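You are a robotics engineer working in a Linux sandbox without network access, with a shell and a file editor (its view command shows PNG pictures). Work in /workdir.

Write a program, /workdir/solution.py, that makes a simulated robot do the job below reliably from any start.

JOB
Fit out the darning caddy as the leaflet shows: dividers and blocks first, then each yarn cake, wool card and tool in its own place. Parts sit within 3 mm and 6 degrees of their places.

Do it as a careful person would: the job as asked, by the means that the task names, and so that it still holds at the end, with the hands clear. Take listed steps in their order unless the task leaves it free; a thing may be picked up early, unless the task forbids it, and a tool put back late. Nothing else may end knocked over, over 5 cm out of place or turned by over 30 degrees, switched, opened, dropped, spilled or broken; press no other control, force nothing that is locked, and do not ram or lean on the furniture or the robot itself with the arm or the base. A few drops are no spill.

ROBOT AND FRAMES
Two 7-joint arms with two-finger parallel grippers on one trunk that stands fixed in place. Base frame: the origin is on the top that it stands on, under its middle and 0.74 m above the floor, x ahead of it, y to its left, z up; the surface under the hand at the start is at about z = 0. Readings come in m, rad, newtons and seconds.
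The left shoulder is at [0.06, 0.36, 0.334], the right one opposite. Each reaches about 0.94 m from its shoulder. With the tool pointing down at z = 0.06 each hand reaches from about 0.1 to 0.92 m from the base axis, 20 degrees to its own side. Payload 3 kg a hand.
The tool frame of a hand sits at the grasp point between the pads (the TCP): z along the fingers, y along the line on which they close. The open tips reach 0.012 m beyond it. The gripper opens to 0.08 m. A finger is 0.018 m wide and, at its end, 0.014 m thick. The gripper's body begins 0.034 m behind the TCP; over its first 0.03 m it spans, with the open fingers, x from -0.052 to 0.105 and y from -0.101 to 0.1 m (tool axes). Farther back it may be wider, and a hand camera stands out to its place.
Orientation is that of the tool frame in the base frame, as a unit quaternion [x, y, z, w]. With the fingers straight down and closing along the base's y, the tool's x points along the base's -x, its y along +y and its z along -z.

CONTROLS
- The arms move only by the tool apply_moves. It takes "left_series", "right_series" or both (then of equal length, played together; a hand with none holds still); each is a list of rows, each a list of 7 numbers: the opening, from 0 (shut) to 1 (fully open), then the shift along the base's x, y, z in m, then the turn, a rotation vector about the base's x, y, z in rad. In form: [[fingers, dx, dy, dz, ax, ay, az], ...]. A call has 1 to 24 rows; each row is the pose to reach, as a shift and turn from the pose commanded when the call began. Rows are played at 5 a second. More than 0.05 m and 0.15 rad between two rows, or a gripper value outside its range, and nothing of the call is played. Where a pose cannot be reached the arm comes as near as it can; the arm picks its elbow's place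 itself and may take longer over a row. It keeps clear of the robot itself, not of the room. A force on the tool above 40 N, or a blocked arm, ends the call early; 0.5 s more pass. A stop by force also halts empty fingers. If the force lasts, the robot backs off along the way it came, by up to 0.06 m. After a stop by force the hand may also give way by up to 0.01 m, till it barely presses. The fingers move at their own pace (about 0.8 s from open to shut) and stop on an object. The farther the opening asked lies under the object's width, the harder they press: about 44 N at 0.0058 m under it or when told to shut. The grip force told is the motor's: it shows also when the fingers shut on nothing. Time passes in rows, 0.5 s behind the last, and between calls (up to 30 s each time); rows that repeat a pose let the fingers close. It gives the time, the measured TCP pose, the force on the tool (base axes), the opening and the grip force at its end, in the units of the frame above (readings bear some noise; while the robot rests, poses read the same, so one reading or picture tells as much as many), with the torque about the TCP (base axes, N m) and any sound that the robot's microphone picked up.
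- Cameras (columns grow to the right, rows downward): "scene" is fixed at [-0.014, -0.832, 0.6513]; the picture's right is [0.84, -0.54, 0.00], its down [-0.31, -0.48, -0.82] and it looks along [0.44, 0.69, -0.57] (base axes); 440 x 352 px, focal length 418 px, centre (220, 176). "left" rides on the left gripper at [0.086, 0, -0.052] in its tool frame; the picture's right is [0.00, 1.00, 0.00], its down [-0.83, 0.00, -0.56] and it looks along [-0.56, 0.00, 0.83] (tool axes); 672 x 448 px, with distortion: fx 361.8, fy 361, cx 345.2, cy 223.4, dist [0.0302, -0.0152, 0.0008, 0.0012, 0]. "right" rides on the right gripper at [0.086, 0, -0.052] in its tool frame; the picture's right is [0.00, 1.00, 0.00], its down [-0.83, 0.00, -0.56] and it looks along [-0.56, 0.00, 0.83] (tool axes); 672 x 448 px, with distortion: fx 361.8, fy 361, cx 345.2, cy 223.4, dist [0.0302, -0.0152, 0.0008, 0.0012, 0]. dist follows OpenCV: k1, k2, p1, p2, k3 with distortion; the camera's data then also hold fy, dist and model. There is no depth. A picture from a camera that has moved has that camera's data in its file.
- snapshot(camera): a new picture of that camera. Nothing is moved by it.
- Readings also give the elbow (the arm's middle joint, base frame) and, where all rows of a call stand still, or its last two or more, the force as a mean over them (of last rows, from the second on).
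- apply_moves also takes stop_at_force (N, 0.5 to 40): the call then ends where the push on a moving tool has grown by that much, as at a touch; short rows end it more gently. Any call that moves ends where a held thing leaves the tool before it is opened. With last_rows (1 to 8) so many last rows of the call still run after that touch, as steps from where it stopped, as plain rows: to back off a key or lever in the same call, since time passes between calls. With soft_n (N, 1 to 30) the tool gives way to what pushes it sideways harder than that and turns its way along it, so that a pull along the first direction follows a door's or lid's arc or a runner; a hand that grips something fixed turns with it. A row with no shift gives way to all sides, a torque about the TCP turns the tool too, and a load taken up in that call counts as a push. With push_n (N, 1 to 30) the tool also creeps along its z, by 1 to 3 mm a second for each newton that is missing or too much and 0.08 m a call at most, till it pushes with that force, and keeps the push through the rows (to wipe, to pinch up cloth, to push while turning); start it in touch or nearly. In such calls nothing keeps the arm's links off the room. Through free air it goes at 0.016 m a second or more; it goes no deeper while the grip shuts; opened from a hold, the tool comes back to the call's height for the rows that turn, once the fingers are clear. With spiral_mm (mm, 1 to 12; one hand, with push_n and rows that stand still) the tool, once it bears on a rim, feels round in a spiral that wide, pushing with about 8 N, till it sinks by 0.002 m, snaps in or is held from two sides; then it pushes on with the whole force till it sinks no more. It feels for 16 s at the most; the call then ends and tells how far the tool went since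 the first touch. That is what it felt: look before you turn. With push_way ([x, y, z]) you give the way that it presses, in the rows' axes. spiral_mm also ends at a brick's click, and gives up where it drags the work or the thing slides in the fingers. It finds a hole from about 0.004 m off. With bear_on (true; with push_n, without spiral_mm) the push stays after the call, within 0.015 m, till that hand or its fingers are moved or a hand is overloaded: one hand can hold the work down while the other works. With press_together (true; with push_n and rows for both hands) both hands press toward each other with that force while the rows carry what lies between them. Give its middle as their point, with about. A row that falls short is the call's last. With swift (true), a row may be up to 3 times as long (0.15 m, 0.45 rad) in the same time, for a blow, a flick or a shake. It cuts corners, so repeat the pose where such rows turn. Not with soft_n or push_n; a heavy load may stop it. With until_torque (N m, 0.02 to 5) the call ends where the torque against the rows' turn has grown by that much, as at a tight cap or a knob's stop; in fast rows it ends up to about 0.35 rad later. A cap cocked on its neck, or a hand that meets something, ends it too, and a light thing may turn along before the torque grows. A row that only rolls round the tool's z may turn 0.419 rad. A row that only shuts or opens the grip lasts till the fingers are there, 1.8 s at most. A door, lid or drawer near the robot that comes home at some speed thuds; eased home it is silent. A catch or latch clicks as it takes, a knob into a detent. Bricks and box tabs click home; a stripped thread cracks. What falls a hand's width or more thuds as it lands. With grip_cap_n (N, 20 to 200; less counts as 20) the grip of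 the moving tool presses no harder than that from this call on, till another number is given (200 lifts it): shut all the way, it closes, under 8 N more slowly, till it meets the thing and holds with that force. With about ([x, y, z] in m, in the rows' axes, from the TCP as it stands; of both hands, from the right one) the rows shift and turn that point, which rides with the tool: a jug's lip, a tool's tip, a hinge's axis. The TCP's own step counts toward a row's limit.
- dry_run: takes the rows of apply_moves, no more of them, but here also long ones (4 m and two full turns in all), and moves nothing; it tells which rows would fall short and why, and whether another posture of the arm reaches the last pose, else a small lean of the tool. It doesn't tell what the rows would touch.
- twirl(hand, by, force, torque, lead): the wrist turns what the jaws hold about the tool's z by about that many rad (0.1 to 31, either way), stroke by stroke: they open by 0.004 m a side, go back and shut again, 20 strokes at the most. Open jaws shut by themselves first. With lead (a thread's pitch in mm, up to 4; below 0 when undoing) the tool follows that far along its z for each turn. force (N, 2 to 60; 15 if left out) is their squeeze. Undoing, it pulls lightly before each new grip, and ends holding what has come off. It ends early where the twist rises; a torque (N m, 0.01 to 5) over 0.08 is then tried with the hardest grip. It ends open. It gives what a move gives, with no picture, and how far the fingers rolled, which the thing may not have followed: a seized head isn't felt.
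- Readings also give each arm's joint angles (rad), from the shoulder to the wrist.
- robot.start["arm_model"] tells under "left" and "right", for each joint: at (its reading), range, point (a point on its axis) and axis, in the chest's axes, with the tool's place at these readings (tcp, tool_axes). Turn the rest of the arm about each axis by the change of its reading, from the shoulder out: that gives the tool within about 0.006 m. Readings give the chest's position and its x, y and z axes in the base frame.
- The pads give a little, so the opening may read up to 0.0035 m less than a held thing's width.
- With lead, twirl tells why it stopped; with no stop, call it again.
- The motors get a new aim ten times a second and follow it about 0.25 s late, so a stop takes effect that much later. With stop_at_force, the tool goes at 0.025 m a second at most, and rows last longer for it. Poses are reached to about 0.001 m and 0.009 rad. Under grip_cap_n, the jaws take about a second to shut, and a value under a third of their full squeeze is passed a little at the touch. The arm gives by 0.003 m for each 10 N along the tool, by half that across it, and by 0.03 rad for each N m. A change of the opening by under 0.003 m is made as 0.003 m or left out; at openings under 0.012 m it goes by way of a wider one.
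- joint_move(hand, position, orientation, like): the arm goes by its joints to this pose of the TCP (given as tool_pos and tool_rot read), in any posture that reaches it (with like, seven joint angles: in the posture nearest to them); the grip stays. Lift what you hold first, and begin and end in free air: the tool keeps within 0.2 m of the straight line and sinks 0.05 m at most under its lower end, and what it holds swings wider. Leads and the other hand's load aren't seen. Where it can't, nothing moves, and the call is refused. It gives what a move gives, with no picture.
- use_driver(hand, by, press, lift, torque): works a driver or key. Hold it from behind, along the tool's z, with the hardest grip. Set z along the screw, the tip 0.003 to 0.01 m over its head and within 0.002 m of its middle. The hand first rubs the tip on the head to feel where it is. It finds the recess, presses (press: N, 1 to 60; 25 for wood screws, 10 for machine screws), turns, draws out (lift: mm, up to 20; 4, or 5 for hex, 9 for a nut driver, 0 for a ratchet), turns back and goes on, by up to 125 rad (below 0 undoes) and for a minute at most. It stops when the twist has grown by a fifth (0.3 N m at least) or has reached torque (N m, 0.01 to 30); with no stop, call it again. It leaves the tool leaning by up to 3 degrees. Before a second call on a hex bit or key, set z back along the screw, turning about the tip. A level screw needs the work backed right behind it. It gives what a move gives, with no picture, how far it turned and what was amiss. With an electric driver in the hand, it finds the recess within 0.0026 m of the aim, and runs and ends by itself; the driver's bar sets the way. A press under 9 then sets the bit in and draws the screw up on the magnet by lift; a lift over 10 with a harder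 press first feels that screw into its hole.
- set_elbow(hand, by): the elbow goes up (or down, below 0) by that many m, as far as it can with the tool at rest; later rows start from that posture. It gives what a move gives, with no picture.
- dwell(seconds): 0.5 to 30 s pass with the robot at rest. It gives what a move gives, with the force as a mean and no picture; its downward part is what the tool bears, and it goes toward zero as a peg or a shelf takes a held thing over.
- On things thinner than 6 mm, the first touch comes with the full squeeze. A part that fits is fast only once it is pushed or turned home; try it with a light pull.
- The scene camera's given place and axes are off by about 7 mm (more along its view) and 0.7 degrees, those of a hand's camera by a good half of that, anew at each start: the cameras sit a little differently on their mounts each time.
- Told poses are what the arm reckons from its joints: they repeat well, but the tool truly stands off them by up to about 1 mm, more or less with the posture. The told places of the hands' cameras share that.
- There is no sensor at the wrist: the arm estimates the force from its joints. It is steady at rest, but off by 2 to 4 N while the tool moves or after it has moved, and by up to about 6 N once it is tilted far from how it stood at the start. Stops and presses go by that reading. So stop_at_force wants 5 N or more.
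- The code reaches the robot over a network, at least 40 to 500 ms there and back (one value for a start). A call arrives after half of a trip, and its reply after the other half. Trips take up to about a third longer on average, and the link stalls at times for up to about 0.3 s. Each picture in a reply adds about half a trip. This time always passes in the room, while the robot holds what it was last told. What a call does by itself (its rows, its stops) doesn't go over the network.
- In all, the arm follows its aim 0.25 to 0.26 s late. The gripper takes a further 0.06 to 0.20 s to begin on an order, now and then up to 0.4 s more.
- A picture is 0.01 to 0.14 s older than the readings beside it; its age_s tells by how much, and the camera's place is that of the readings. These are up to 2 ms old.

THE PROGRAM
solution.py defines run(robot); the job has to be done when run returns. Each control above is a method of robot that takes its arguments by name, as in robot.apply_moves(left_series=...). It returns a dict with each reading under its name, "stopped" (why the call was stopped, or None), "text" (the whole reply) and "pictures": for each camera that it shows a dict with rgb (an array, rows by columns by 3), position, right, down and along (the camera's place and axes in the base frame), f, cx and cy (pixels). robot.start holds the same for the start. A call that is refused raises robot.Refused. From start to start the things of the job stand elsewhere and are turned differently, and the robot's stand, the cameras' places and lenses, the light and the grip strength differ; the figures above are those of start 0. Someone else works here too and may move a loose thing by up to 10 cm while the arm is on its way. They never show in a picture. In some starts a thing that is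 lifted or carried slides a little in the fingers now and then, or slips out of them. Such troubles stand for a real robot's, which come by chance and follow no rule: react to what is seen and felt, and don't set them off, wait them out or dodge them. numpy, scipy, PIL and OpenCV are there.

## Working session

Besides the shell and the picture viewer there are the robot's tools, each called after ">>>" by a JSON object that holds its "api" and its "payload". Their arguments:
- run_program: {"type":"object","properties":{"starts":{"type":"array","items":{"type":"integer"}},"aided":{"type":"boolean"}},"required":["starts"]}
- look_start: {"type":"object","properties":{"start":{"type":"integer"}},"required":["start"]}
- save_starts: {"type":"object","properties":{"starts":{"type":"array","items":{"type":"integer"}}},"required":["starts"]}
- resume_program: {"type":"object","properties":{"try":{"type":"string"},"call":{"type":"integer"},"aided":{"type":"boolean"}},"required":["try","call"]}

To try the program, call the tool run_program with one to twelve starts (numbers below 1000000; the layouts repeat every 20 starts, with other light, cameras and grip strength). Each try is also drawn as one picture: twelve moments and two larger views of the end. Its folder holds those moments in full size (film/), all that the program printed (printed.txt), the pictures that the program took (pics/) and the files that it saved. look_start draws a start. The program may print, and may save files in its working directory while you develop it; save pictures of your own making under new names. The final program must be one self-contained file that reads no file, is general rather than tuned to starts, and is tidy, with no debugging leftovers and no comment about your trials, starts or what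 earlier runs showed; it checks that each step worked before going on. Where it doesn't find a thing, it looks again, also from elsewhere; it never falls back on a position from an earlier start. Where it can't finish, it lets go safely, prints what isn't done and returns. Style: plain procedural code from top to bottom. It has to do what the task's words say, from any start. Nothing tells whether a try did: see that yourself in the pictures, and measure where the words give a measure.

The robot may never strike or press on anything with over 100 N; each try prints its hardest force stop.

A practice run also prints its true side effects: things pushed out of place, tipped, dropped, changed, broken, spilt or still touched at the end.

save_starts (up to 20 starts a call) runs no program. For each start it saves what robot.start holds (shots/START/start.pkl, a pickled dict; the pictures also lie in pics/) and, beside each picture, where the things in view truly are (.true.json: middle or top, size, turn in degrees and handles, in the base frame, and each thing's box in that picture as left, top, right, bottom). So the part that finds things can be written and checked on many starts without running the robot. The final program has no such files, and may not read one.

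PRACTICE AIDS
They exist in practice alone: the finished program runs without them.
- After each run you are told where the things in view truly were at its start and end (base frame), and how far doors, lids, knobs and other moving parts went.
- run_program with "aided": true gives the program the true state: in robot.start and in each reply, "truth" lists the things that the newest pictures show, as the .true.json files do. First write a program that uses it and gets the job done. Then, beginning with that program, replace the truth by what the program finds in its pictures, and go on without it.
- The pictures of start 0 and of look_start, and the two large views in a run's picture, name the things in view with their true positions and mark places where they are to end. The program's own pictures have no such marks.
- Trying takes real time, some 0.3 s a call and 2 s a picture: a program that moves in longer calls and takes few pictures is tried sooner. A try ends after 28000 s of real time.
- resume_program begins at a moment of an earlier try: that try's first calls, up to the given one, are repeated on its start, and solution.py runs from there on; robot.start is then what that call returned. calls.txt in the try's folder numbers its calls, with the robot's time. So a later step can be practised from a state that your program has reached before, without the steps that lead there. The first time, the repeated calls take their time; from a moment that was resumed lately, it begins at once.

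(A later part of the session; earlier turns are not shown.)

>>> {"api": "run_program", "payload": {"starts": [140,141,142,147,149,155,157,158], "aided": true}}

```text
start 140: the program ran to its end; ended at 936 s after 495 calls; force stops 0; side effects: none; picture: runs/035_start140/film.png
truly, at the start (base frame, m): long divider middle [0.378, 0.21, 0.039], turned -90.0 degrees; yarn cake middle [0.524, 0.213, 0.033], turned 123.0 degrees; yarn cake middle [0.533, 0.333, 0.033], turned 70.0 degrees; yarn cake middle [0.509, 0.042, 0.033], turned -94.0 degrees; slotted block middle [0.5, -0.03, 0.031], turned -90.0 degrees; drilled block middle [0.505, -0.155, 0.031], turned -134.0 degrees; small darning mushroom middle [0.372, -0.526, 0.051], turned 39.0 degrees; darning wool card middle [0.474, -0.401, 0.044], turned -90.0 degrees; darning wool card middle [0.474, -0.269, 0.044], turned -90.0 degrees; darning wool card middle [0.474, -0.335, 0.044], turned -90.0 degrees; short loom pick middle [0.345, -0.386, 0.058], turned -90.0 degrees; short crochet hook middle [0.345, -0.254, 0.058], turned -90.0 degrees; latch hook middle [0.345, -0.342, 0.058], turned -90.0 degrees; needle case middle [0.345, -0.298, 0.05], turned -90.0 degrees; card stand middle [0.475, -0.335, 0.021], turned -90.0 degrees; tool stand middle [0.345, -0.32, 0.023], turned -90.0 degrees
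truly, at the end (base frame, m): long divider middle [0.355, -0.08, 0.043], turned -90.0 degrees; short divider middle [0.355, -0.11, 0.042], turned 180.0 degrees; short divider middle [0.355, -0.05, 0.042], turned 0.0 degrees; yarn cake middle [0.524, 0.213, 0.033], turned 123.0 degrees; yarn cake middle [0.533, 0.333, 0.033], turned 70.0 degrees; yarn cake middle [0.509, 0.042, 0.033], turned -94.0 degrees; slotted block middle [0.324, -0.019, 0.039], turned -90.0 degrees; drilled block middle [0.324, -0.139, 0.039], turned -90.0 degrees; small darning mushroom middle [0.372, -0.526, 0.051], turned 39.0 degrees; darning wool card middle [0.474, -0.401, 0.044], turned -90.0 degrees; darning wool card middle [0.474, -0.269, 0.044], turned -90.0 degrees; darning wool card middle [0.474, -0.335, 0.044], turned -90.0 degrees; short loom pick middle [0.345, -0.386, 0.058], turned -90.0 degrees; short crochet hook middle [0.345, -0.254, 0.058], turned -90.0 degrees; latch hook middle [0.345, -0.342, 0.058], turned -90.0 degrees; needle case middle [0.345, -0.298, 0.05], turned -90.0 degrees
Trouble with the long divider: the long divider was dropped for a test.
Trouble with the left short divider: the left short divider was dropped for a test.
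Trouble with the right short divider: the right short divider was dropped for a test.
Trouble with the slotted block: the slotted block was dropped for a test.
Not done: teal cake, red cake, yellow cake, mushroom, green card, pink card, blue card, latch hook, crochet hook, loom pick, needle case.

start 141: the program ran to its end; ended at 1001 s after 492 calls; force stops 0; side effects: none; picture: runs/035_start141/film.png
truly, at the start (base frame, m): long divider middle [0.328, 0.26, 0.039], turned -90.0 degrees; short divider middle [0.29, 0.26, 0.038], turned -90.0 degrees; short divider middle [0.252, 0.26, 0.038], turned -90.0 degrees; yarn cake middle [0.433, 0.214, 0.033], turned 90.0 degrees; yarn cake middle [0.38, 0.375, 0.033], turned -131.0 degrees; yarn cake middle [0.425, 0.15, 0.033], turned -90.0 degrees; slotted block middle [0.445, 0.063, 0.031], turned 41.0 degrees; drilled block middle [0.454, -0.123, 0.031], turned -171.0 degrees; small darning mushroom middle [0.393, -0.427, 0.051], turned 132.0 degrees; darning wool card middle [0.424, -0.351, 0.044], turned -90.0 degrees; darning wool card middle [0.424, -0.219, 0.044], turned -90.0 degrees; darning wool card middle [0.424, -0.285, 0.044], turned -90.0 degrees; short loom pick middle [0.295, -0.336, 0.058], turned -90.0 degrees; short crochet hook middle [0.295, -0.204, 0.058], turned -90.0 degrees; latch hook middle [0.295, -0.292, 0.058], turned -90.0 degrees; needle case middle [0.295, -0.248, 0.05], turned -90.0 degrees
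truly, at the end (base frame, m): long divider middle [0.305, -0.03, 0.043], turned -90.0 degrees; short divider middle [0.305, 0.0, 0.042], turned -180.0 degrees; short divider middle [0.305, -0.06, 0.042], turned -180.0 degrees; yarn cake middle [0.433, 0.214, 0.033], turned 90.0 degrees; yarn cake middle [0.425, 0.15, 0.033], turned -90.0 degrees; slotted block middle [0.272, 0.03, 0.039], turned 90.0 degrees; drilled block middle [0.272, -0.09, 0.039], turned -90.0 degrees; small darning mushroom middle [0.393, -0.427, 0.051], turned 132.0 degrees; darning wool card middle [0.424, -0.351, 0.044], turned -90.0 degrees; darning wool card middle [0.424, -0.219, 0.044], turned -90.0 degrees; darning wool card middle [0.424, -0.285, 0.044], turned -90.0 degrees; short loom pick middle [0.295, -0.336, 0.058], turned -90.0 degrees; short crochet hook middle [0.295, -0.204, 0.058], turned -90.0 degrees; latch hook middle [0.295, -0.292, 0.058], turned -90.0 degrees; needle case middle [0.295, -0.248, 0.05], turned -90.0 degrees; yellow jumper middle [0.312, 0.586, 0.028], its own corners (two of the hem, then the upper outer ends) [[0.408, 0.573, 0.01], [0.227, 0.496, 0.008], [0.266, 0.57, 0.008], [0.307, 0.641, 0.009]], the middle of its top edge [0.326, 0.518, 0.006], 20% lying open
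Trouble with the long divider: the long divider was dropped for a test.
Trouble with the right short divider: the right short divider was dropped for a test.
Trouble with the drilled block: the drilled block was dropped for a test.
Not done: teal cake, red cake, yellow cake, mushroom, green card, pink card, blue card, latch hook, crochet hook, loom pick, needle case.

start 142: the program ran to its end; ended at 1132 s after 593 calls; force stops 0; side effects: none; picture: runs/035_start142/film.png
truly, at the start (base frame, m): long divider middle [0.328, 0.26, 0.039], turned -90.0 degrees; short divider middle [0.29, 0.26, 0.038], turned -90.0 degrees; short divider middle [0.252, 0.26, 0.038], turned -90.0 degrees; yarn cake middle [0.484, 0.305, 0.033], turned 158.0 degrees; yarn cake middle [0.49, 0.381, 0.033], turned -18.0 degrees; yarn cake middle [0.41, 0.143, 0.033], turned -112.0 degrees; slotted block middle [0.422, 0.056, 0.031], turned -82.0 degrees; drilled block middle [0.452, -0.127, 0.031], turned -144.0 degrees; small darning mushroom middle [0.382, -0.438, 0.051], turned 100.0 degrees; darning wool card middle [0.424, -0.351, 0.044], turned -90.0 degrees; darning wool card middle [0.424, -0.219, 0.044], turned -90.0 degrees; darning wool card middle [0.424, -0.285, 0.044], turned -90.0 degrees; short loom pick middle [0.295, -0.336, 0.058], turned -90.0 degrees; short crochet hook middle [0.295, -0.204, 0.058], turned -90.0 degrees; latch hook middle [0.295, -0.292, 0.058], turned -90.0 degrees; needle case middle [0.295, -0.248, 0.05], turned -90.0 degrees
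truly, at the end (base frame, m): long divider middle [0.305, -0.03, 0.043], turned -90.0 degrees; short divider middle [0.304, 0.0, 0.042], turned 0.0 degrees; short divider middle [0.243, -0.42, 0.034], turned 0.0 degrees; yarn cake middle [0.484, 0.305, 0.033], turned 158.0 degrees; yarn cake middle [0.49, 0.381, 0.033], turned -18.0 degrees; yarn cake middle [0.41, 0.143, 0.033], turned -112.0 degrees; slotted block middle [0.422, 0.056, 0.031], turned -82.0 degrees; drilled block middle [0.452, -0.127, 0.031], turned -144.0 degrees; small darning mushroom middle [0.382, -0.438, 0.051], turned 100.0 degrees; darning wool card middle [0.424, -0.351, 0.044], turned -90.0 degrees; darning wool card middle [0.424, -0.219, 0.044], turned -90.0 degrees; darning wool card middle [0.424, -0.285, 0.044], turned -90.0 degrees; short loom pick middle [0.295, -0.336, 0.058], turned -90.0 degrees; short crochet hook middle [0.295, -0.204, 0.058], turned -90.0 degrees; latch hook middle [0.295, -0.292, 0.058], turned -90.0 degrees; needle case middle [0.295, -0.248, 0.05], turned -90.0 degrees
Trouble with the left short divider: the left short divider was dropped for a test.
Trouble with the right short divider: the right short divider was dropped for a test.
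Trouble with the right short divider: neither hand can take the right short divider as it lies.
Trouble with the right short divider: neither hand can take the right short divider as it lies.
Trouble with the right short divider: neither hand can take the right short divider as it lies.
ble with the {name}: {error}.")
    ~~~~~^^^^^^^^^^^^^^^^^^^^^^^^^^^^^^^^^^^^^^
  File "solution.py", line 2094, in print
    if _T[key] >= _T.get("limit", 4): raise KeyError("too many troubles")
                                      ^^^^^^^^^^^^^^^^^^^^^^^^^^^^^^^^^^^
KeyError: 'too many troubles'

start 147: the program ran to its end; ended at 1063 s after 509 calls; force stops 0; side effects: none; picture: runs/035_start147/film.png
truly, at the start (base frame, m): long divider middle [0.328, 0.26, 0.039], turned -90.0 degrees; short divider middle [0.29, 0.26, 0.038], turned -90.0 degrees; short divider middle [0.252, 0.26, 0.038], turned -90.0 degrees; yarn cake middle [0.497, 0.379, 0.033], turned -63.0 degrees; yarn cake middle [0.455, 0.295, 0.033], turned 159.0 degrees; yarn cake middle [0.453, 0.161, 0.033], turned -121.0 degrees; slotted block middle [0.471, 0.084, 0.031], turned -83.0 degrees; drilled block middle [0.433, -0.065, 0.031], turned 89.0 degrees; small darning mushroom middle [0.504, -0.388, 0.051], turned -19.0 degrees; darning wool card middle [0.424, -0.351, 0.044], turned -90.0 degrees; darning wool card middle [0.424, -0.219, 0.044], turned -90.0 degrees; darning wool card middle [0.424, -0.285, 0.044], turned -90.0 degrees; short loom pick middle [0.295, -0.336, 0.058], turned -90.0 degrees; short crochet hook middle [0.295, -0.204, 0.058], turned -90.0 degrees; latch hook middle [0.295, -0.292, 0.058], turned -90.0 degrees; needle case middle [0.295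, -0.248, 0.05], turned -90.0 degrees
truly, at the end (base frame, m): long divider middle [0.306, -0.029, 0.043], turned -90.0 degrees; short divider middle [0.306, 0.0, 0.042], turned 0.0 degrees; short divider middle [0.306, -0.06, 0.042], turned -180.0 degrees; yarn cake middle [0.497, 0.379, 0.033], turned -63.0 degrees; yarn cake middle [0.455, 0.295, 0.033], turned 159.0 degrees; yarn cake middle [0.453, 0.161, 0.033], turned -121.0 degrees; slotted block middle [0.274, 0.03, 0.039], turned -90.0 degrees; drilled block middle [0.273, -0.09, 0.039], turned -90.0 degrees; small darning mushroom middle [0.504, -0.388, 0.051], turned -19.0 degrees; darning wool card middle [0.424, -0.351, 0.044], turned -90.0 degrees; darning wool card middle [0.424, -0.219, 0.044], turned -90.0 degrees; darning wool card middle [0.424, -0.285, 0.044], turned -90.0 degrees; short loom pick middle [0.295, -0.336, 0.058], turned -90.0 degrees; short crochet hook middle [0.295, -0.204, 0.058], turned -90.0 degrees; latch hook middle [0.295, -0.292, 0.058], turned -90.0 degrees; needle case middle [0.295, -0.248, 0.05], turned -90.0 degrees
Trouble with the long divider: the long divider was dropped for a test.
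Trouble with the left short divider: the left short divider was dropped for a test.
Trouble with the right short divider: the right short divider was dropped for a test.
Trouble with the slotted block: the slotted block was dropped for a test.
Not done: teal cake, red cake, yellow cake, mushroom, green card, pink card, blue card, latch hook, crochet hook, loom pick, needle case.

start 149: the program ran to its end; ended at 635 s after 365 calls; force stops 0; side effects: none; picture: runs/035_start149/film.png
truly, at the start (base frame, m): long divider middle [0.378, 0.31, 0.039], turned -90.0 degrees; short divider middle [0.34, 0.31, 0.038], turned -90.0 degrees; short divider middle [0.302, 0.31, 0.038], turned -90.0 degrees; yarn cake middle [0.439, 0.281, 0.033], turned -146.0 degrees; yarn cake middle [0.515, 0.378, 0.033], turned -132.0 degrees; yarn cake middle [0.465, 0.19, 0.033], turned -22.0 degrees; slotted block middle [0.473, 0.111, 0.031], turned 167.0 degrees; drilled block middle [0.486, -0.015, 0.031], turned 10.0 degrees; small darning mushroom middle [0.363, -0.374, 0.051], turned 144.0 degrees; darning wool card middle [0.473, -0.301, 0.044], turned -90.0 degrees; darning wool card middle [0.473, -0.169, 0.044], turned -90.0 degrees; darning wool card middle [0.473, -0.235, 0.044], turned -90.0 degrees; short loom pick middle [0.345, -0.286, 0.058], turned -90.0 degrees; short crochet hook middle [0.345, -0.154, 0.058], turned -90.0 degrees; latch hook middle [0.345, -0.242, 0.058], turned -90.0 degrees; needle case middle [0.345, -0.198, 0.05], turned -90.0 degrees
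truly, at the end (base frame, m): long divider middle [0.355, 0.02, 0.043], turned 90.0 degrees; short divider middle [0.355, -0.01, 0.042], turned 180.0 degrees; short divider middle [0.355, 0.05, 0.042], turned 0.0 degrees; yarn cake middle [0.439, 0.281, 0.033], turned -146.0 degrees; yarn cake middle [0.515, 0.378, 0.033], turned -132.0 degrees; yarn cake middle [0.465, 0.19, 0.033], turned -22.0 degrees; slotted block middle [0.323, 0.08, 0.039], turned 90.0 degrees; drilled block middle [0.322, -0.039, 0.039], turned -90.0 degrees; small darning mushroom middle [0.363, -0.374, 0.051], turned 144.0 degrees; darning wool card middle [0.473, -0.301, 0.044], turned -90.0 degrees; darning wool card middle [0.473, -0.169, 0.044], turned -90.0 degrees; darning wool card middle [0.473, -0.235, 0.044], turned -90.0 degrees; short loom pick middle [0.345, -0.286, 0.058], turned -90.0 degrees; short crochet hook middle [0.345, -0.154, 0.058], turned -90.0 degrees; latch hook middle [0.345, -0.242, 0.058], turned -90.0 degrees; needle case middle [0.345, -0.198, 0.05], turned -90.0 degrees
Trouble with the long divider: the long divider was dropped for a test.
Trouble with the left short divider: the left short divider was dropped for a test.
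Not done: teal cake, red cake, yellow cake, mushroom, green card, pink card, blue card, latch hook, crochet hook, loom pick, needle case.

start 155: the program ran to its end; ended at 846 s after 461 calls; force stops 0; side effects: none; picture: runs/035_start155/film.png
truly, at the start (base frame, m): long divider middle [0.378, 0.26, 0.039], turned -90.0 degrees; short divider middle [0.34, 0.26, 0.038], turned -90.0 degrees; short divider middle [0.302, 0.26, 0.038], turned -90.0 degrees; yarn cake middle [0.545, 0.353, 0.033], turned -23.0 degrees; yarn cake middle [0.479, 0.235, 0.033], turned -23.0 degrees; yarn cake middle [0.446, 0.123, 0.033], turned -161.0 degrees; slotted block middle [0.506, -0.004, 0.031], turned 81.0 degrees; drilled block middle [0.5, -0.08, 0.031], turned -90.0 degrees; small darning mushroom middle [0.48, -0.434, 0.051], turned -154.0 degrees; darning wool card middle [0.473, -0.351, 0.044], turned -90.0 degrees; darning wool card middle [0.473, -0.219, 0.044], turned -90.0 degrees; darning wool card middle [0.473, -0.285, 0.044], turned -90.0 degrees; short loom pick middle [0.345, -0.336, 0.058], turned -90.0 degrees; short crochet hook middle [0.345, -0.204, 0.058], turned -90.0 degrees; latch hook middle [0.345, -0.292, 0.058], turned -90.0 degrees; needle case middle [0.345, -0.248, 0.05], turned -90.0 degrees
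truly, at the end (base frame, m): long divider middle [0.356, -0.03, 0.043], turned -90.0 degrees; short divider middle [0.356, 0.0, 0.042], turned 180.0 degrees; short divider middle [0.355, -0.06, 0.042], turned 180.0 degrees; yarn cake middle [0.545, 0.353, 0.033], turned -23.0 degrees; yarn cake middle [0.479, 0.235, 0.033], turned -23.0 degrees; yarn cake middle [0.446, 0.123, 0.033], turned -161.0 degrees; slotted block middle [0.323, 0.03, 0.039], turned 90.0 degrees; drilled block middle [0.323, -0.09, 0.039], turned -90.0 degrees; small darning mushroom middle [0.48, -0.434, 0.051], turned -154.0 degrees; darning wool card middle [0.473, -0.351, 0.044], turned -90.0 degrees; darning wool card middle [0.473, -0.219, 0.044], turned -90.0 degrees; darning wool card middle [0.473, -0.285, 0.044], turned -90.0 degrees; short loom pick middle [0.345, -0.336, 0.058], turned -90.0 degrees; short crochet hook middle [0.345, -0.204, 0.058], turned -90.0 degrees; latch hook middle [0.345, -0.292, 0.058], turned -90.0 degrees; needle case middle [0.345, -0.248, 0.05], turned -90.0 degrees
Trouble with the left short divider: the left short divider was dropped for a test.
Trouble with the right short divider: the right short divider was dropped for a test.
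Trouble with the drilled block: the drilled block was dropped for a test.
Not done: teal cake, red cake, yellow cake, mushroom, green card, pink card, blue card, latch hook, crochet hook, loom pick, needle case.

start 157: the program ran to its end; ended at 834 s after 443 calls; force stops 0; side effects: none; picture: runs/035_start157/film.png
truly, at the start (base frame, m): long divider middle [0.328, 0.41, 0.039], turned -90.0 degrees; short divider middle [0.29, 0.41, 0.038], turned -90.0 degrees; short divider middle [0.252, 0.41, 0.038], turned -90.0 degrees; yarn cake middle [0.42, 0.377, 0.033], turned -105.0 degrees; yarn cake middle [0.507, 0.488, 0.033], turned -45.0 degrees; yarn cake middle [0.392, 0.26, 0.033], turned -80.0 degrees; slotted block middle [0.472, 0.2, 0.031], turned -101.0 degrees; drilled block middle [0.448, 0.02, 0.031], turned -138.0 degrees; small darning mushroom middle [0.492, -0.194, 0.051], turned 174.0 degrees; darning wool card middle [0.423, -0.201, 0.044], turned -90.0 degrees; darning wool card middle [0.423, -0.069, 0.044], turned -90.0 degrees; darning wool card middle [0.423, -0.135, 0.044], turned -90.0 degrees; short loom pick middle [0.295, -0.186, 0.058], turned -90.0 degrees; short crochet hook middle [0.295, -0.054, 0.058], turned -90.0 degrees; latch hook middle [0.295, -0.142, 0.058], turned -90.0 degrees; needle case middle [0.295, -0.098, 0.05], turned -90.0 degrees
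truly, at the end (base frame, m): long divider middle [0.305, 0.12, 0.043], turned -90.0 degrees; short divider middle [0.305, 0.15, 0.042], turned -180.0 degrees; short divider middle [0.305, 0.09, 0.042], turned 180.0 degrees; yarn cake middle [0.42, 0.377, 0.033], turned -105.0 degrees; yarn cake middle [0.507, 0.488, 0.033], turned -45.0 degrees; yarn cake middle [0.392, 0.26, 0.033], turned -80.0 degrees; slotted block middle [0.273, 0.18, 0.039], turned -90.0 degrees; drilled block middle [0.273, 0.06, 0.039], turned -90.0 degrees; darning wool card middle [0.423, -0.069, 0.044], turned -90.0 degrees; darning wool card middle [0.423, -0.135, 0.044], turned -90.0 degrees; short crochet hook middle [0.295, -0.054, 0.058], turned -90.0 degrees; latch hook middle [0.295, -0.142, 0.058], turned -90.0 degrees; needle case middle [0.295, -0.098, 0.05], turned -90.0 degrees; yellow jumper middle [0.312, 0.736, 0.028], its own corners (two of the hem, then the upper outer ends) [[0.409, 0.723, 0.01], [0.227, 0.646, 0.008], [0.266, 0.72, 0.008], [0.307, 0.79, 0.009]], the middle of its top edge [0.327, 0.668, 0.006], 20% lying open; canvas basket middle [0.31, 0.734, 0.035], turned -90.0 degrees; divider holder middle [0.29, 0.41, 0.017], turned -90.0 degrees
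Trouble with the right short divider: the right short divider was dropped for a test.
Trouble with the slotted block: the slotted block was dropped for a test.
Trouble with the drilled block: the drilled block was dropped for a test.
Not done: teal cake, red cake, yellow cake, mushroom, green card, pink card, blue card, latch hook, crochet hook, loom pick, needle case.

start 158: the program ran to its end; ended at 1011 s after 495 calls; force stops 0; side effects: none; picture: runs/035_start158/film.png
truly, at the start (base frame, m): long divider middle [0.378, 0.21, 0.039], turned -90.0 degrees; short divider middle [0.34, 0.21, 0.038], turned -90.0 degrees; short divider middle [0.302, 0.21, 0.038], turned -90.0 degrees; yarn cake middle [0.521, 0.243, 0.033], turned 129.0 degrees; yarn cake middle [0.454, 0.36, 0.033], turned -91.0 degrees; yarn cake middle [0.5, 0.112, 0.033], turned -173.0 degrees; slotted block middle [0.535, 0.011, 0.031], turned 180.0 degrees; drilled block middle [0.504, -0.16, 0.031], turned -178.0 degrees; small darning mushroom middle [0.442, -0.523, 0.051], turned -135.0 degrees; darning wool card middle [0.474, -0.401, 0.044], turned -90.0 degrees; darning wool card middle [0.474, -0.269, 0.044], turned -90.0 degrees; darning wool card middle [0.474, -0.335, 0.044], turned -90.0 degrees; short loom pick middle [0.345, -0.386, 0.058], turned -90.0 degrees; short crochet hook middle [0.345, -0.254, 0.058], turned -90.0 degrees; latch hook middle [0.345, -0.342, 0.058], turned -90.0 degrees; needle case middle [0.345, -0.298, 0.05], turned -90.0 degrees
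truly, at the end (base frame, m): long divider middle [0.355, -0.08, 0.043], turned -90.0 degrees; short divider middle [0.354, -0.11, 0.042], turned 0.0 degrees; short divider middle [0.355, -0.05, 0.042], turned 0.0 degrees; yarn cake middle [0.521, 0.243, 0.033], turned 129.0 degrees; yarn cake middle [0.454, 0.36, 0.033], turned -91.0 degrees; yarn cake middle [0.5, 0.112, 0.033], turned -173.0 degrees; slotted block middle [0.323, -0.02, 0.039], turned -90.0 degrees; drilled block middle [0.322, -0.14, 0.039], turned -90.0 degrees; small darning mushroom middle [0.442, -0.523, 0.051], turned -135.0 degrees; darning wool card middle [0.474, -0.401, 0.044], turned -90.0 degrees; darning wool card middle [0.474, -0.269, 0.044], turned -90.0 degrees; darning wool card middle [0.474, -0.335, 0.044], turned -90.0 degrees; short loom pick middle [0.345, -0.386, 0.058], turned -90.0 degrees; short crochet hook middle [0.345, -0.254, 0.058], turned -90.0 degrees; latch hook middle [0.345, -0.342, 0.058], turned -90.0 degrees; needle case middle [0.345, -0.298, 0.05], turned -90.0 degrees
Trouble with the long divider: the long divider was dropped for a test.
Trouble with the left short divider: the left short divider was dropped for a test.
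Trouble with the slotted block: the slotted block was dropped for a test.
Trouble with the drilled block: the drilled block was dropped for a test.
Not done: teal cake, red cake, yellow cake, mushroom, green card, pink card, blue card, latch hook, crochet hook, loom pick, needle case.
```

```bash
cd /workdir && ls && cat build.py && wc -l src/* && ls runs | tail -20
```

```text
_all.py
build.py
c1.py
c2.py
cakes.pkl
cal4.pkl
cal4b.pkl
collect.py
drop.py
ds.py
ed.py
exlib.txt
fin.py
first5.py
j1.py
keep.pkl
late.py
lib.py
lim2.py
m1.py
m2.py
m3.py
m4.py
m5.py
meas.py
mont.py
one.py
pics
runs
shift.py
shots
solution.py
src
src_bak1
src_bak2
src_bak3
start0
sv.py
t1.py
t2.py
t3.py
t4.py
t5.py
t6.py
t7.py
t8.py
t9.py
tr.py
v
import glob,sys,base64,zlib
src=''.join(open(f).read() for f in sorted(glob.glob('/workdir/src/p[0-9]_*.py')))
if len(sys.argv)<2 or sys.argv[1]!='final':
    src+=open('/workdir/src/dev.py').read()
    for extra in sys.argv[1:]:
        if extra.endswith('.pkl'):
            b=base64.b64encode(zlib.compress(open(extra,'rb').read())).decode()
            src+=f"""
import base64 as _b, zlib as _z
def survey(robot):
    s = _pk.loads(_z.decompress(_b.b64decode("{b}")))
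    WORLD.update(s["WORLD"]); HANDS.update(s["HANDS"]); PLACED[:] = s["PLACED"]
_RI = _Robot.__init__
def _init(s, r):
    _RI(s, r); s.start = dict(r.dwell(seconds=0.5)); s.start["pictures"] = dict.fromkeys(OTHER, dict(position=[0,0,0], right=[1,0,0], down=[0,1,0], along=[0,0,1]))
    _T["n"] = {int(extra.split('_')[-1][:-4])+1}
_Robot.__init__ = _init
_fp = fit_part
def fit_part(robot, name): return name in PLACED or _fp(robot, name)
"""
        else: src+=open(extra).read()
compile(src,'solution.py','exec')
open('/workdir/solution.py','w').write(src);print(len(src.split('\n')),'lines')
    92 src/dev.py
   309 src/p1_shapes.py
   543 src/p2_vision.py
   317 src/p3_motion.py
   257 src/p4_survey.py
   600 src/p5_job.py
  2118 total
030_start115
030_start117
030_start119
031_start131
031_start132
031_start133
031_start136
031_start137
031_start139
032_start136
033_start131
034_start131
035_start140
035_start141
035_start142
035_start147
035_start149
035_start155
035_start157
035_start158
```

```bash
cd /workdir && cp -r src src_bak4 && cat src/p1_shapes.py src/dev.py
```

```text
"""Fit out the darning caddy as its leaflet shows.

The parts are found by fitting their shapes to the pictures of the two hand cameras. One hand
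carries a part while the other watches it from the side, and each part is checked in its place
before the next is fetched. Lengths are in mm, angles in degrees, poses are 4 x 4 matrices.
"""
import itertools

import cv2
import numpy as np
from scipy import ndimage, spatial
from scipy.spatial.transform import Rotation


# ---------------------------------------------------------------- poses

def pose(shift=(0, 0, 0), turn=(0, 0, 0)):
    """The pose with this shift and this rotation vector."""
    result = np.eye(4)
    result[:3, :3] = cv2.Rodrigues(np.radians(np.array(turn, float)))[0]
    result[:3, 3] = shift
    return result


def spun(angle):
    return pose(turn=(0, 0, angle))


def raised(frame, height):
    return pose((0, 0, height)) @ frame


def turned(frame, turn, pivot):
    """The pose after a turn about a point, both given in the base frame."""
    return pose(pivot, turn) @ pose(-np.asarray(pivot)) @ frame


def inverse(frame):
    return np.linalg.inv(frame)


def carry(frame, points):
    return np.asarray(points, float) @ frame[:3, :3].T + frame[:3, 3]


def turn_of(frame):
    return Rotation.from_matrix(frame[:3, :3]).as_rotvec(degrees=True)


def length(vector):
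    return np.linalg.norm(vector, axis=-1)


def unit(vector):
    return vector / np.maximum(length(vector), 1e-9)[..., None]


def angle_between(first, second):
    return np.degrees(np.arccos(np.clip(unit(first) @ unit(second), -1, 1)))


def bearing(vector):
    return np.degrees(np.arctan2(vector[1], vector[0]))


def heading(angle):
    return np.array([np.cos(np.radians(angle)), np.sin(np.radians(angle)), 0.0])


def wrapped(angle):
    return (angle + 180) % 360 - 180


def spaced(low, high, step):
    """Evenly spread values that keep half a step away from both ends."""
    count = max(1, int(round((high - low) / step)))
    return low + (np.arange(count) + 0.5) * (high - low) / count


def lattice(*axes):
    return np.stack(np.meshgrid(*axes, indexing="ij"), -1).reshape(-1, len(axes)).astype(float)


# ---------------------------------------------------------------- shapes
# A shape holds samples of its edges and of its skin, and the solids that hide what is behind
# them. An edge sample is a row of: point, direction, the normals of its two faces, the widths
# of these faces, and whether it shows only as an outline.

UP = np.array([0.0, 0.0, 1.0])


def box(x, y, z):
    """The low and high corner of a box; a single number stands for the span from -it to it."""
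    return np.array([(-span, span) if np.isscalar(span) else span for span in (x, y, z)], float).T


def within(points, boxes):
    result = np.zeros(len(points), bool)
    for low, high in boxes:
        inside = np.flatnonzero((points[:, 2] > low[2]) & (points[:, 2] < high[2]))
        for axis in (1, 0):
            inside = inside[(points[inside, axis] > low[axis]) & (points[inside, axis] < high[axis])]
        result[inside] = True
    return result


def edge_rows(points, along, normal1, normal2, width1, width2, outline_only):
    rows = np.empty((len(points), 15))
    rows[:, 0:3], rows[:, 3:6], rows[:, 6:9], rows[:, 9:12] = points, along, normal1, normal2
    rows[:, 12], rows[:, 13], rows[:, 14] = width1, width2, outline_only
    return rows


def box_skin(boxes, step):
    """Points and normals on the faces of boxes."""
    rows = []
    for corners, axis, side in itertools.product(boxes, range(3), (0, 1)):
        points = lattice(*[[corners[side, i]] if i == axis else spaced(*corners[:, i], step)
                           for i in range(3)])
        normals = np.tile(np.eye(3)[axis] * (2 * side - 1), (len(points), 1))
        rows.append(np.hstack([points, normals]))
    return np.vstack(rows)


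def sawn_shape(boxes, cuts=(), holes=(), step=3.0):
    """A shape made of boxes, less the cuts, with round holes (x, y, z, radius) in its top."""
    def solid(points):
        return within(points, boxes) & ~within(points, cuts)

    edges = []
    for corners, axis in itertools.product([*boxes, *cuts], range(3)):
        points = lattice(*[spaced(*corners[:, i], step) + 0.01 if i == axis else corners[:, i]
                           for i in range(3)])
        along, first, second = np.roll(np.eye(3), -axis, axis=0)
        quarters = [(a * first, b * second) for a in (-1, 1) for b in (-1, 1)]
        filled = [solid(points + 0.1 * (a + b)) for a, b in quarters]
        for (a, b), full in zip(quarters, filled):
            found = points[full & (np.sum(filled, axis=0) == 1)]
            widths = [np.cumprod([solid(found + 0.1 * inward + (reach - 0.5) * across)
                                  & ~solid(found - 0.1 * inward + (reach - 0.5) * across)
                                  for reach in range(1, 25)], axis=0).sum(axis=0)
                      for inward, across in ((a, b), (b, a))]
            edges.append(edge_rows(found, along, -a, -b, *widths, False))
    skin = box_skin(boxes, step)
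    skin = skin[~solid(skin[:, :3] + 0.1 * skin[:, 3:]) & solid(skin[:, :3] - 0.1 * skin[:, 3:])]
    for x, y, z, radius in holes:
        outward = np.array([heading(angle) for angle in spaced(0, 360, 115 / radius)])
        edges.append(edge_rows((x, y, z) + radius * outward, np.cross(UP, outward), UP, -outward,
                               6, 20, False))
        skin = skin[length(skin[:, :3] - (x, y, z)) > radius]
    solids = [(corners.mean(axis=0), np.ptp(corners, axis=0) / 2, False) for corners in boxes]
    return finished_shape(np.vstack(edges), skin, solids)


def tub_shape(x, y, height, corner):
    """An open tub with round corners, of which only the straight parts of the rim make clear edges."""
    shape = sawn_shape([box(x, y, (0, height))], step=8)
    edges = shape["edges"]
    straight_parts = np.any(np.abs(edges[:, :2]) < (x - corner, y - corner), axis=1)
    return {**shape, "edges": edges[straight_parts & (edges[:, 2] > height - 1)]}


def lathe_shape(profile, cylinders, step=3.0):
    """A round shape from its profile (radius, z), listed from the foot's middle to the top's."""
    profile = np.array(profile, float)
    runs = np.diff(profile, axis=0)
    slopes = unit(runs)

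    def swept(angles, radial, axial):
        return np.array([radial * heading(angle) + axial * UP for angle in angles])

    edges, skin = [], []
    facets = np.arange(0, 360, 7.5)
    for start, run, (dr, dz) in zip(profile, runs, slopes):
        for share in spaced(0, 1, step / length(run)):
            radius, z = start + share * run
            ring = spaced(0, 360, np.degrees(step / max(radius, 2)))
            skin.append(np.hstack([swept(ring, radius, z), swept(ring, dz, -dr)]))
            if abs(dz) > 0.01:
                edges.append(edge_rows(swept(facets, radius, z), swept(facets, dr, dz),
                                       swept(facets - 3.75, dz, -dr), swept(facets + 3.75, dz, -dr),
                                       20, 20, True))
    for (radius, z), (dr1, dz1), (dr2, dz2) in zip(profile[1:], slopes, slopes[1:]):
        if dr1 * dz2 - dz1 * dr2 > 0.15:
            ring = spaced(0, 360, np.degrees(min(step, radius / 4) / radius))
            edges.append(edge_rows(swept(ring, radius, z), swept(ring + 90, 1, 0),
                                   swept(ring, dz1, -dr1), swept(ring, dz2, -dr2), 20, 20, True))
    solids = [(UP * (low + high) / 2, np.array([radius, radius, (high - low) / 2]), True)
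              for radius, low, high in cylinders]
    return finished_shape(np.vstack(edges), np.vstack(skin), solids)


def finished_shape(edges, skin, solids):
    cloud = np.vstack([skin[:, :3], edges[edges[:, 14] == 0, :3]])
    ends = np.array([middle + sign * half for middle, half, _ in solids for sign in (-1, 1)])
    middle = (ends.min(axis=0) + ends.max(axis=0)) / 2
    return {"edges": edges, "skin": skin, "solids": solids, "cloud": cloud, "middle": middle,
            "half": np.ptp(ends, axis=0) / 2}


# ---------------------------------------------------------------- the kit
# Each shape has its origin in the middle of its foot. The caddy's x points from its label to
# its back; dividers and cards have their faces across y.

BOARD_TOP = 9.0
CADDY_FLOOR, CADDY_RIM, BLOCK_TOP = 8.0, 38.0, 44.0
HOLE_DEPTH, SLOT_DEPTH = 26.0, 20.0
HOLES = {"gold": (14, 13), "red": (14, -13), "purple": (-14, 13), "white": (-14, -13)}
SLOTS = {"green": 19, "pink": 0, "blue": -19}

SHAPES = {
    "board": sawn_shape([box(178.5, 447.5, (0, BOARD_TOP))], step=8),
    "leaflet": sawn_shape([box((0, 323), 210, (-3, 0))], step=8),
    "basket": tub_shape(138, 128.5, 70, 30),
    "caddy": sawn_shape(
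        [box(72, 98, (0, CADDY_FLOOR))]
        + [box(x, 98, (CADDY_FLOOR, CADDY_RIM)) for x in ((-72, -62), (62, 72))]
        + [box(62, y, (CADDY_FLOOR, CADDY_RIM)) for y in ((-98, -88), (88, 98))],
        [box(2.6, y, (CADDY_FLOOR, CADDY_RIM)) for y in ((-92, -88), (88, 92))]
        + [box(x, (y - 2.6, y + 2.6), (CADDY_FLOOR, CADDY_RIM))
           for x in ((-66, -62), (62, 66)) for y in (-30, 30)]),
    "rack": sawn_shape([box(52, 55, (0, 16))], [box((x - 2.6, x + 2.6), 55, (4, 16)) for x in (-38, 0, 38)]),
    "card stand": sawn_shape([box(26, 95, (0, 26))]),
    "tool stand": sawn_shape([box(26, 90, (0, 26))]),
    "long divider": sawn_shape([box(91.5, 2, (0, 30)), box(20, 2, (30, 52))],
                               [box((x - 2.6, x + 2.6), 2, (15, 30)) for x in (-30, 30)], step=2.5),
    "short divider": sawn_shape([box(65.5, 2, (0, 30)), box(12.5, 2, (30, 50))],
                                [box(2.6, 2, (0, 15))], step=2.5),
    "slotted block": sawn_shape([box(29, 27, (0, BLOCK_TOP))],
                                [box((x - 2.25, x + 2.25), 22.8, (BLOCK_TOP - SLOT_DEPTH, BLOCK_TOP))
                                 for x in SLOTS.values()], step=2.5),
    "drilled block": sawn_shape([box(29, 27, (0, BLOCK_TOP))],
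                                holes=[(x, y, BLOCK_TOP, 8.55 if colour == "gold" else 6.5)
                                       for colour, (x, y) in HOLES.items()], step=2.5),
    "cake": lathe_shape([(0, 0), (21.5, 0), (24.5, 6), (24.5, 42), (21.5, 48), (0, 48)],
                        [(24.5, 0, 48)]),
    "mushroom": lathe_shape([(0, 0), (10, 0.3), (18, 2.3), (23, 5), (25, 8), (24.5, 10.5), (21.5, 13), (12, 17),
                             (8.2, 23), (7.5, 35), (7.9, 48), (9.6, 68), (9.4, 75), (7, 81.5), (3.5, 84), (0, 84)],
                            [(20, 0, 4), (25, 4, 13), (8.5, 13, 84)]),
    "card": sawn_shape([box(22, 1.5, (0, 62)), box(20, 3.3, (24, 48))], step=2),
    "tool": lathe_shape([(0, 0), (4.2, 0), (6, 3.5), (6, 56), (5, 62), (3, 66), (0, 66)],
                        [(6, 0, 64), (1.5, 64, 90)], step=2),
    "needle case": lathe_shape([(0, 0), (6.1, 0), (7.9, 3.5), (7.9, 48), (8.2, 50), (8.2, 70),
                                (6.5, 73), (0, 73)], [(8, 0, 73)], step=2),
}
SHAPES["tool"]["cloud"] = np.vstack([SHAPES["tool"]["cloud"], lattice([-1.5, 1.5], [-1.5, 1.5], range(66, 91, 3))])

# The leaflet's steps: name, kind, colour, what takes the part, and its pose in that.
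FITTINGS = [
    ("long divider", "long divider", "wood", "caddy", pose((0, 0, CADDY_FLOOR), (0, 0, 90))),
    ("left short divider", "short divider", "wood", "caddy", pose((0, 30, CADDY_FLOOR))),
    ("right short divider", "short divider", "wood", "caddy", pose((0, -30, CADDY_FLOOR))),
    ("slotted block", "slotted block", "wood", "caddy", pose((-32, 60, CADDY_FLOOR))),
    ("drilled block", "drilled block", "wood", "caddy", pose((-32, -60, CADDY_FLOOR))),
]
CONTENTS = [
    *[(f"{colour} cake", "cake", colour, "caddy", pose((32, y, CADDY_FLOOR)))
      for colour, y in (("teal", 0), ("red", -60), ("yellow", 60))],
    ("mushroom", "mushroom", "orange", "caddy", pose((-32, 0, CADDY_FLOOR))),
    *[(f"{colour} card", "card", colour, "slotted block", pose((x, 0, BLOCK_TOP - SLOT_DEPTH), (0, 0, 90)))
      for colour, x in SLOTS.items()],
    *[(name, kind, colour, "drilled block", pose((*HOLES[colour], BLOCK_TOP - HOLE_DEPTH)))
      for name, kind, colour in (("latch hook", "tool", "white"), ("crochet hook", "tool", "purple"),
                                 ("loom pick", "tool", "red"), ("needle case", "needle case", "gold"))],
]
FURNITURE = [("board", "board", "dark"), ("leaflet", "leaflet", "white"), ("basket", "basket", "canvas"),
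             ("caddy", "caddy", "wood"), ("rack", "rack", "wood"), ("card stand", "card stand", "wood"),
             ("tool stand", "tool stand", "wood")]
STANDS = ("rack", "card stand", "tool stand")
ROUND = ("cake", "mushroom", "tool", "needle case")
FLAT = ("long divider", "short divider", "card")
SLIM = ("card", "tool", "needle case")
IN_STANDS = ("long divider", "short divider", *SLIM)
KIND = {entry[0]: entry[1] for entry in FURNITURE + FITTINGS + CONTENTS}
COLOUR = {entry[0]: entry[2] for entry in FURNITURE + FITTINGS + CONTENTS}
SEAT = {step[0]: step[3:] for step in FITTINGS + CONTENTS}

WORLD = {}      # name -> pose of each thing that has been found
HANDS = {}      # "left" and "right" -> what is known of that hand
PLACED = []     # the parts that have been seen in their places
MISSES = []     # the plans that did not work out


def shape_of(name):
    return SHAPES[KIND[name]]


def middle_of(name):
    return carry(WORLD[name], shape_of(name)["middle"])


def homes_of(name):
    """The stands in which a part may wait."""
    return [home for home in STANDS
            if KIND[name] in IN_STANDS and home in WORLD and (home == "rack") == ("divider" in name)]


def holder_of(name):
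    return next((side for side, hand in HANDS.items() if hand["holds"] == name), None)


def hand_boxes(opening):
    """Fingers, body, camera and wrist in the tool frame."""
    boxes = [box(19, 101, (-60, -34)), box(32, 101, (-105, -60)), box((-53, -19), 16, (-88, -42)),
             box((62, 106), 18, (-76, -34)), box((19, 80), 8, (-102, -60)), box(58, 58, (-270, -105))]
    for side in (-1, 1):
        for x, y, z in ((9, (0, 14), (-6, 12)), (10, (7, 19), (-14, -6)), (11, (11, 25), (-34, -14))):
            boxes.append(box(x, sorted(side * (opening / 2 + np.array(y))), z))
    return boxes


# ================= development wrapper
import pickle as _pk, time as _time, traceback as _tb, os as _os
_T = {"t": 0, "n": 0, "f": open("trace.txt", "w"), "views": [], "last": None, "v": 0}
def _log(*a):
    print(f"[{_T['n']} {_T['t']:.0f}s]", *a, file=_T["f"], flush=True)
def _show(T): return f"[{T[0,3]:.1f} {T[1,3]:.1f} {T[2,3]:.1f} yaw {bearing(T[:3,0]):.1f} tilt {angle_between(T[:3,2],UP):.1f}]"
def _r(a, n=1): return np.round(np.asarray(a, float), n).tolist()
class _Robot:
    def __init__(s, r): s._r = r; s.start = r.start; s.Refused = r.Refused
    def __getattr__(s, k):
        f = getattr(s._r, k)
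        def g(**kw):
            r = f(**kw); _T["n"] += 1
            if "t" in r: _T["t"] = r["t"]
            ex = " | ".join(l for l in r["text"].split("\n") if not l.startswith(("left_", "right_", "chest", "t:", "left joints", "right joints")) and "so far" not in l)
            if k != "snapshot" and ex.strip() and (k != "dry_run" or "fall short" in ex): _log("  reply", k, ex[:260])
            if "truth" in r: _T["truth"] = r["truth"]
            return r
        return g
def _wrap(name, before=None, after=None):
    f = globals()[name]
    def g(*a, **k):
        if before: before(*a, **k)
        r = f(*a, **k)
        if after: after(r, *a, **k)
        return r
    globals()[name] = g
def _state():
    return dict(MISSES=list(MISSES), WORLD=dict(WORLD), HANDS={s: {k: v for k, v in h.items() if k != "view"} for s, h in HANDS.items()}, PLACED=list(PLACED))
_take_view = take_view
def take_view(robot, side):
    v = _take_view(robot, side); v["id"] = _T["v"]; _T["v"] += 1; v["call"] = _T["n"]; _T["views"].append(v)
    _T["views"] = _T["views"][-(22 if _T["v"] < 23 else 3):]
    _pk.dump({**{k: v[k] for k in ("side", "lens", "told", "hands", "id", "call")}, "jpg": cv2.imencode(".jpg", v["rgb"].round().astype(np.uint8), [1, 98, cv2.IMWRITE_JPEG_SAMPLING_FACTOR, cv2.IMWRITE_JPEG_SAMPLING_FACTOR_444])[1], "before": _state()}, _T["vf"])
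    return v
def _mark(tag, ids=None):
    vs = [v for v in _T["views"] if ids is None or v["id"] in ids]
    _pk.dump({"tag": tag, "ids": ids, "errors": {v["id"]: v["error"] for v in vs}, "call": _T["n"], **_state()}, _T["vf"]); _T["vf"].flush()
_T["vf"] = open("views.pkl", "wb")
def _a_measure(r, robot, side, name, *a, **k):
    o = foot_offsets(name); h = HANDS[side]; ids = [_T["v"] - 2, _T["v"] - 1]
    _log(f"  meas v{ids[0]} s={r:.2f} dx={o[:,0].mean():.2f} dy={_r(o[[0,3],1],2)} z={_r(o[[0,3],2])} tilt={tilt_of(name):.1f} F={_r(h['force'])} lag={_r(h['tool'][:3,3]-h['aim'][:3,3])} op={h['opening']:.1f} cad={_r(WORLD['caddy'][:3,3])},{bearing(WORLD['caddy'][:3,0]):.2f}" + (f" gr={_r(inverse(h['grasp'])[:3,3])}" if h["holds"] else ""))
    _mark("measure " + name, ids)
_wrap("measure", after=_a_measure)
_wrap("choose_plan", after=lambda p, robot, name: _log("PLAN", name, _show(WORLD[name]), p["side"], f"cost {p['cost']:.1f} open {p['opening']} rel {p['release']} drop {p['drop']} final {p['final']} grip {_r(p['grip'][:3,3])} pitch {angle_between(p['grip'][:3,2],-UP):.0f} take {_r(polar(p['side'], steadied(name) @ p['grip']),0)} leave {_r(polar(p['side'], p['goal'] @ p['grip']),0)}"))
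_wrap("find", after=lambda r, views, name, *a, **k: _log("  find", name, bool(r), _show(WORLD[name]) if r else "", f"{support(views, name):.2f}" if r else "", "v", views[0].get("id") if views else None, len(views)))
_wrap("still_there", after=lambda r, view, name: (_log("  still", name, r, _show(WORLD[name]), f"v{view['id']} s={support([view], name):.2f}"), _mark("still " + name, [view["id"]])))
_wrap("survey", after=lambda r, robot: (_mark("survey"), _log("fix", [_r([*h["fix"][:3, 3], *turn_of(h["fix"])], 2) for h in HANDS.values()], _show(WORLD["caddy"]))))
_wrap("take", after=lambda r, robot, name, plan, target: _log("  took op", HANDS[plan["side"]]["opening"]))
_wrap("wiggle", before=lambda robot, side, name, size: _log("  wiggle", size))
_wrap("sink", after=lambda r, robot, side, name, height: _log("  sunk", r, height, _r(foot_offsets(name)[:, 2].mean()), "F", _r(HANDS[side]["force"])))
_wrap("rim_height", after=lambda r, name: _log("  rim", r))
_wrap("post_watcher", after=lambda r, robot, view, name: _log("  watcher", _r(HANDS[OTHER[view["side"]]]["tool"][:3, 3], 0), _r(polar(OTHER[view["side"]], HANDS[OTHER[view["side"]]]["tool"])[3:], 0)))
_wrap("fit_part", before=lambda robot, name: (_pk.dump(_state(), open(f"state_{_T['n']}.pkl", "wb")), _log("PART", name)), after=lambda r, robot, name: _log("DONE" if r else "FAILED", name, f"cpu {_time.process_time():.0f}"))
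_settle = settle
def settle(views, name, plays, *a):
    f = WORLD[name]; _settle(views, name, plays, *a); d = inverse(f) @ WORLD[name]
    if plays == SLIDING_PLAYS: _log(f"  grasp v{views[0]['id']} s={support(views, name):.2f} moved {_r(d[:3,3])} {_r(turn_of(d))}")
    if len(views) == 1: _mark("grasp " + name, [views[0]["id"]])
_print = print
def print(*a, **k):
    if "file" not in k:
        _log("PRINT", *a)
        if str(a[0]).startswith("Trouble"):
            key = a[0].split(":")[0]; _T[key] = _T.get(key, 0) + 1
            if _T[key] >= _T.get("limit", 4): raise KeyError("too many troubles")
    _print(*a, **k)
_run = run
def run(robot):
    try:
        _run(_Robot(robot))
    except Exception:
        _log(_tb.format_exc()); _print(_tb.format_exc()[-300:])
    _mark("end"); _log("END cpu", round(_time.process_time()), "MB", __import__("resource").getrusage(0).ru_maxrss // 1024)

def _truth_near(name):
    ts = [t for t in _T.get("truth", []) if isinstance(t, dict) and KIND[name].split()[-1] in t["name"].replace("hook", "tool").replace("pick", "tool")]
    if not ts or name not in WORLD: return ""
    t = min(ts, key=lambda t: length(1000 * np.array(t["centre"]) - middle_of(name)))
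    return f"truth d={_r(1000 * np.array(t['centre']) - middle_of(name), 0)} tilt {t['tilt']}"
def _note(tag): return lambda r, robot, name: (_log("NOTE", tag, name, r, _r(middle_of(name), 0) if r else "", f"tilt {tilt_of(name):.0f}" if r else "", _T.get("truth_near", lambda n: "")(name)), _pk.dump(_state(), open(f"state_{_T['n']}.pkl", "wb")))
_wrap("look_again", after=_note("again")); _wrap("confirm", after=_note("confirm"))
_wrap("park_both", before=lambda robot: _log("NOTE both", [_r(h["joints"][:3]) for h in HANDS.values()]) if WORLD else 0, after=lambda r, robot: _log("  joints", [_r(h["joints"][:3]) for h in HANDS.values()]))
_wrap("approach", after=lambda r, robot, name, plan: r is None and _log("NOTE no room"))
_wrap("find_caddy", after=lambda r, views: _log("  find caddy", bool(r), _show(WORLD["caddy"]) if r else "", f"{r:.2f}", "v"))
_polish = polish
def polish(views, name, play):
    r = _polish(views, name, play)
    if name == "caddy" and play[2] == 0.3: _log(f"  caddy check {r:.2f}")
    return r
```

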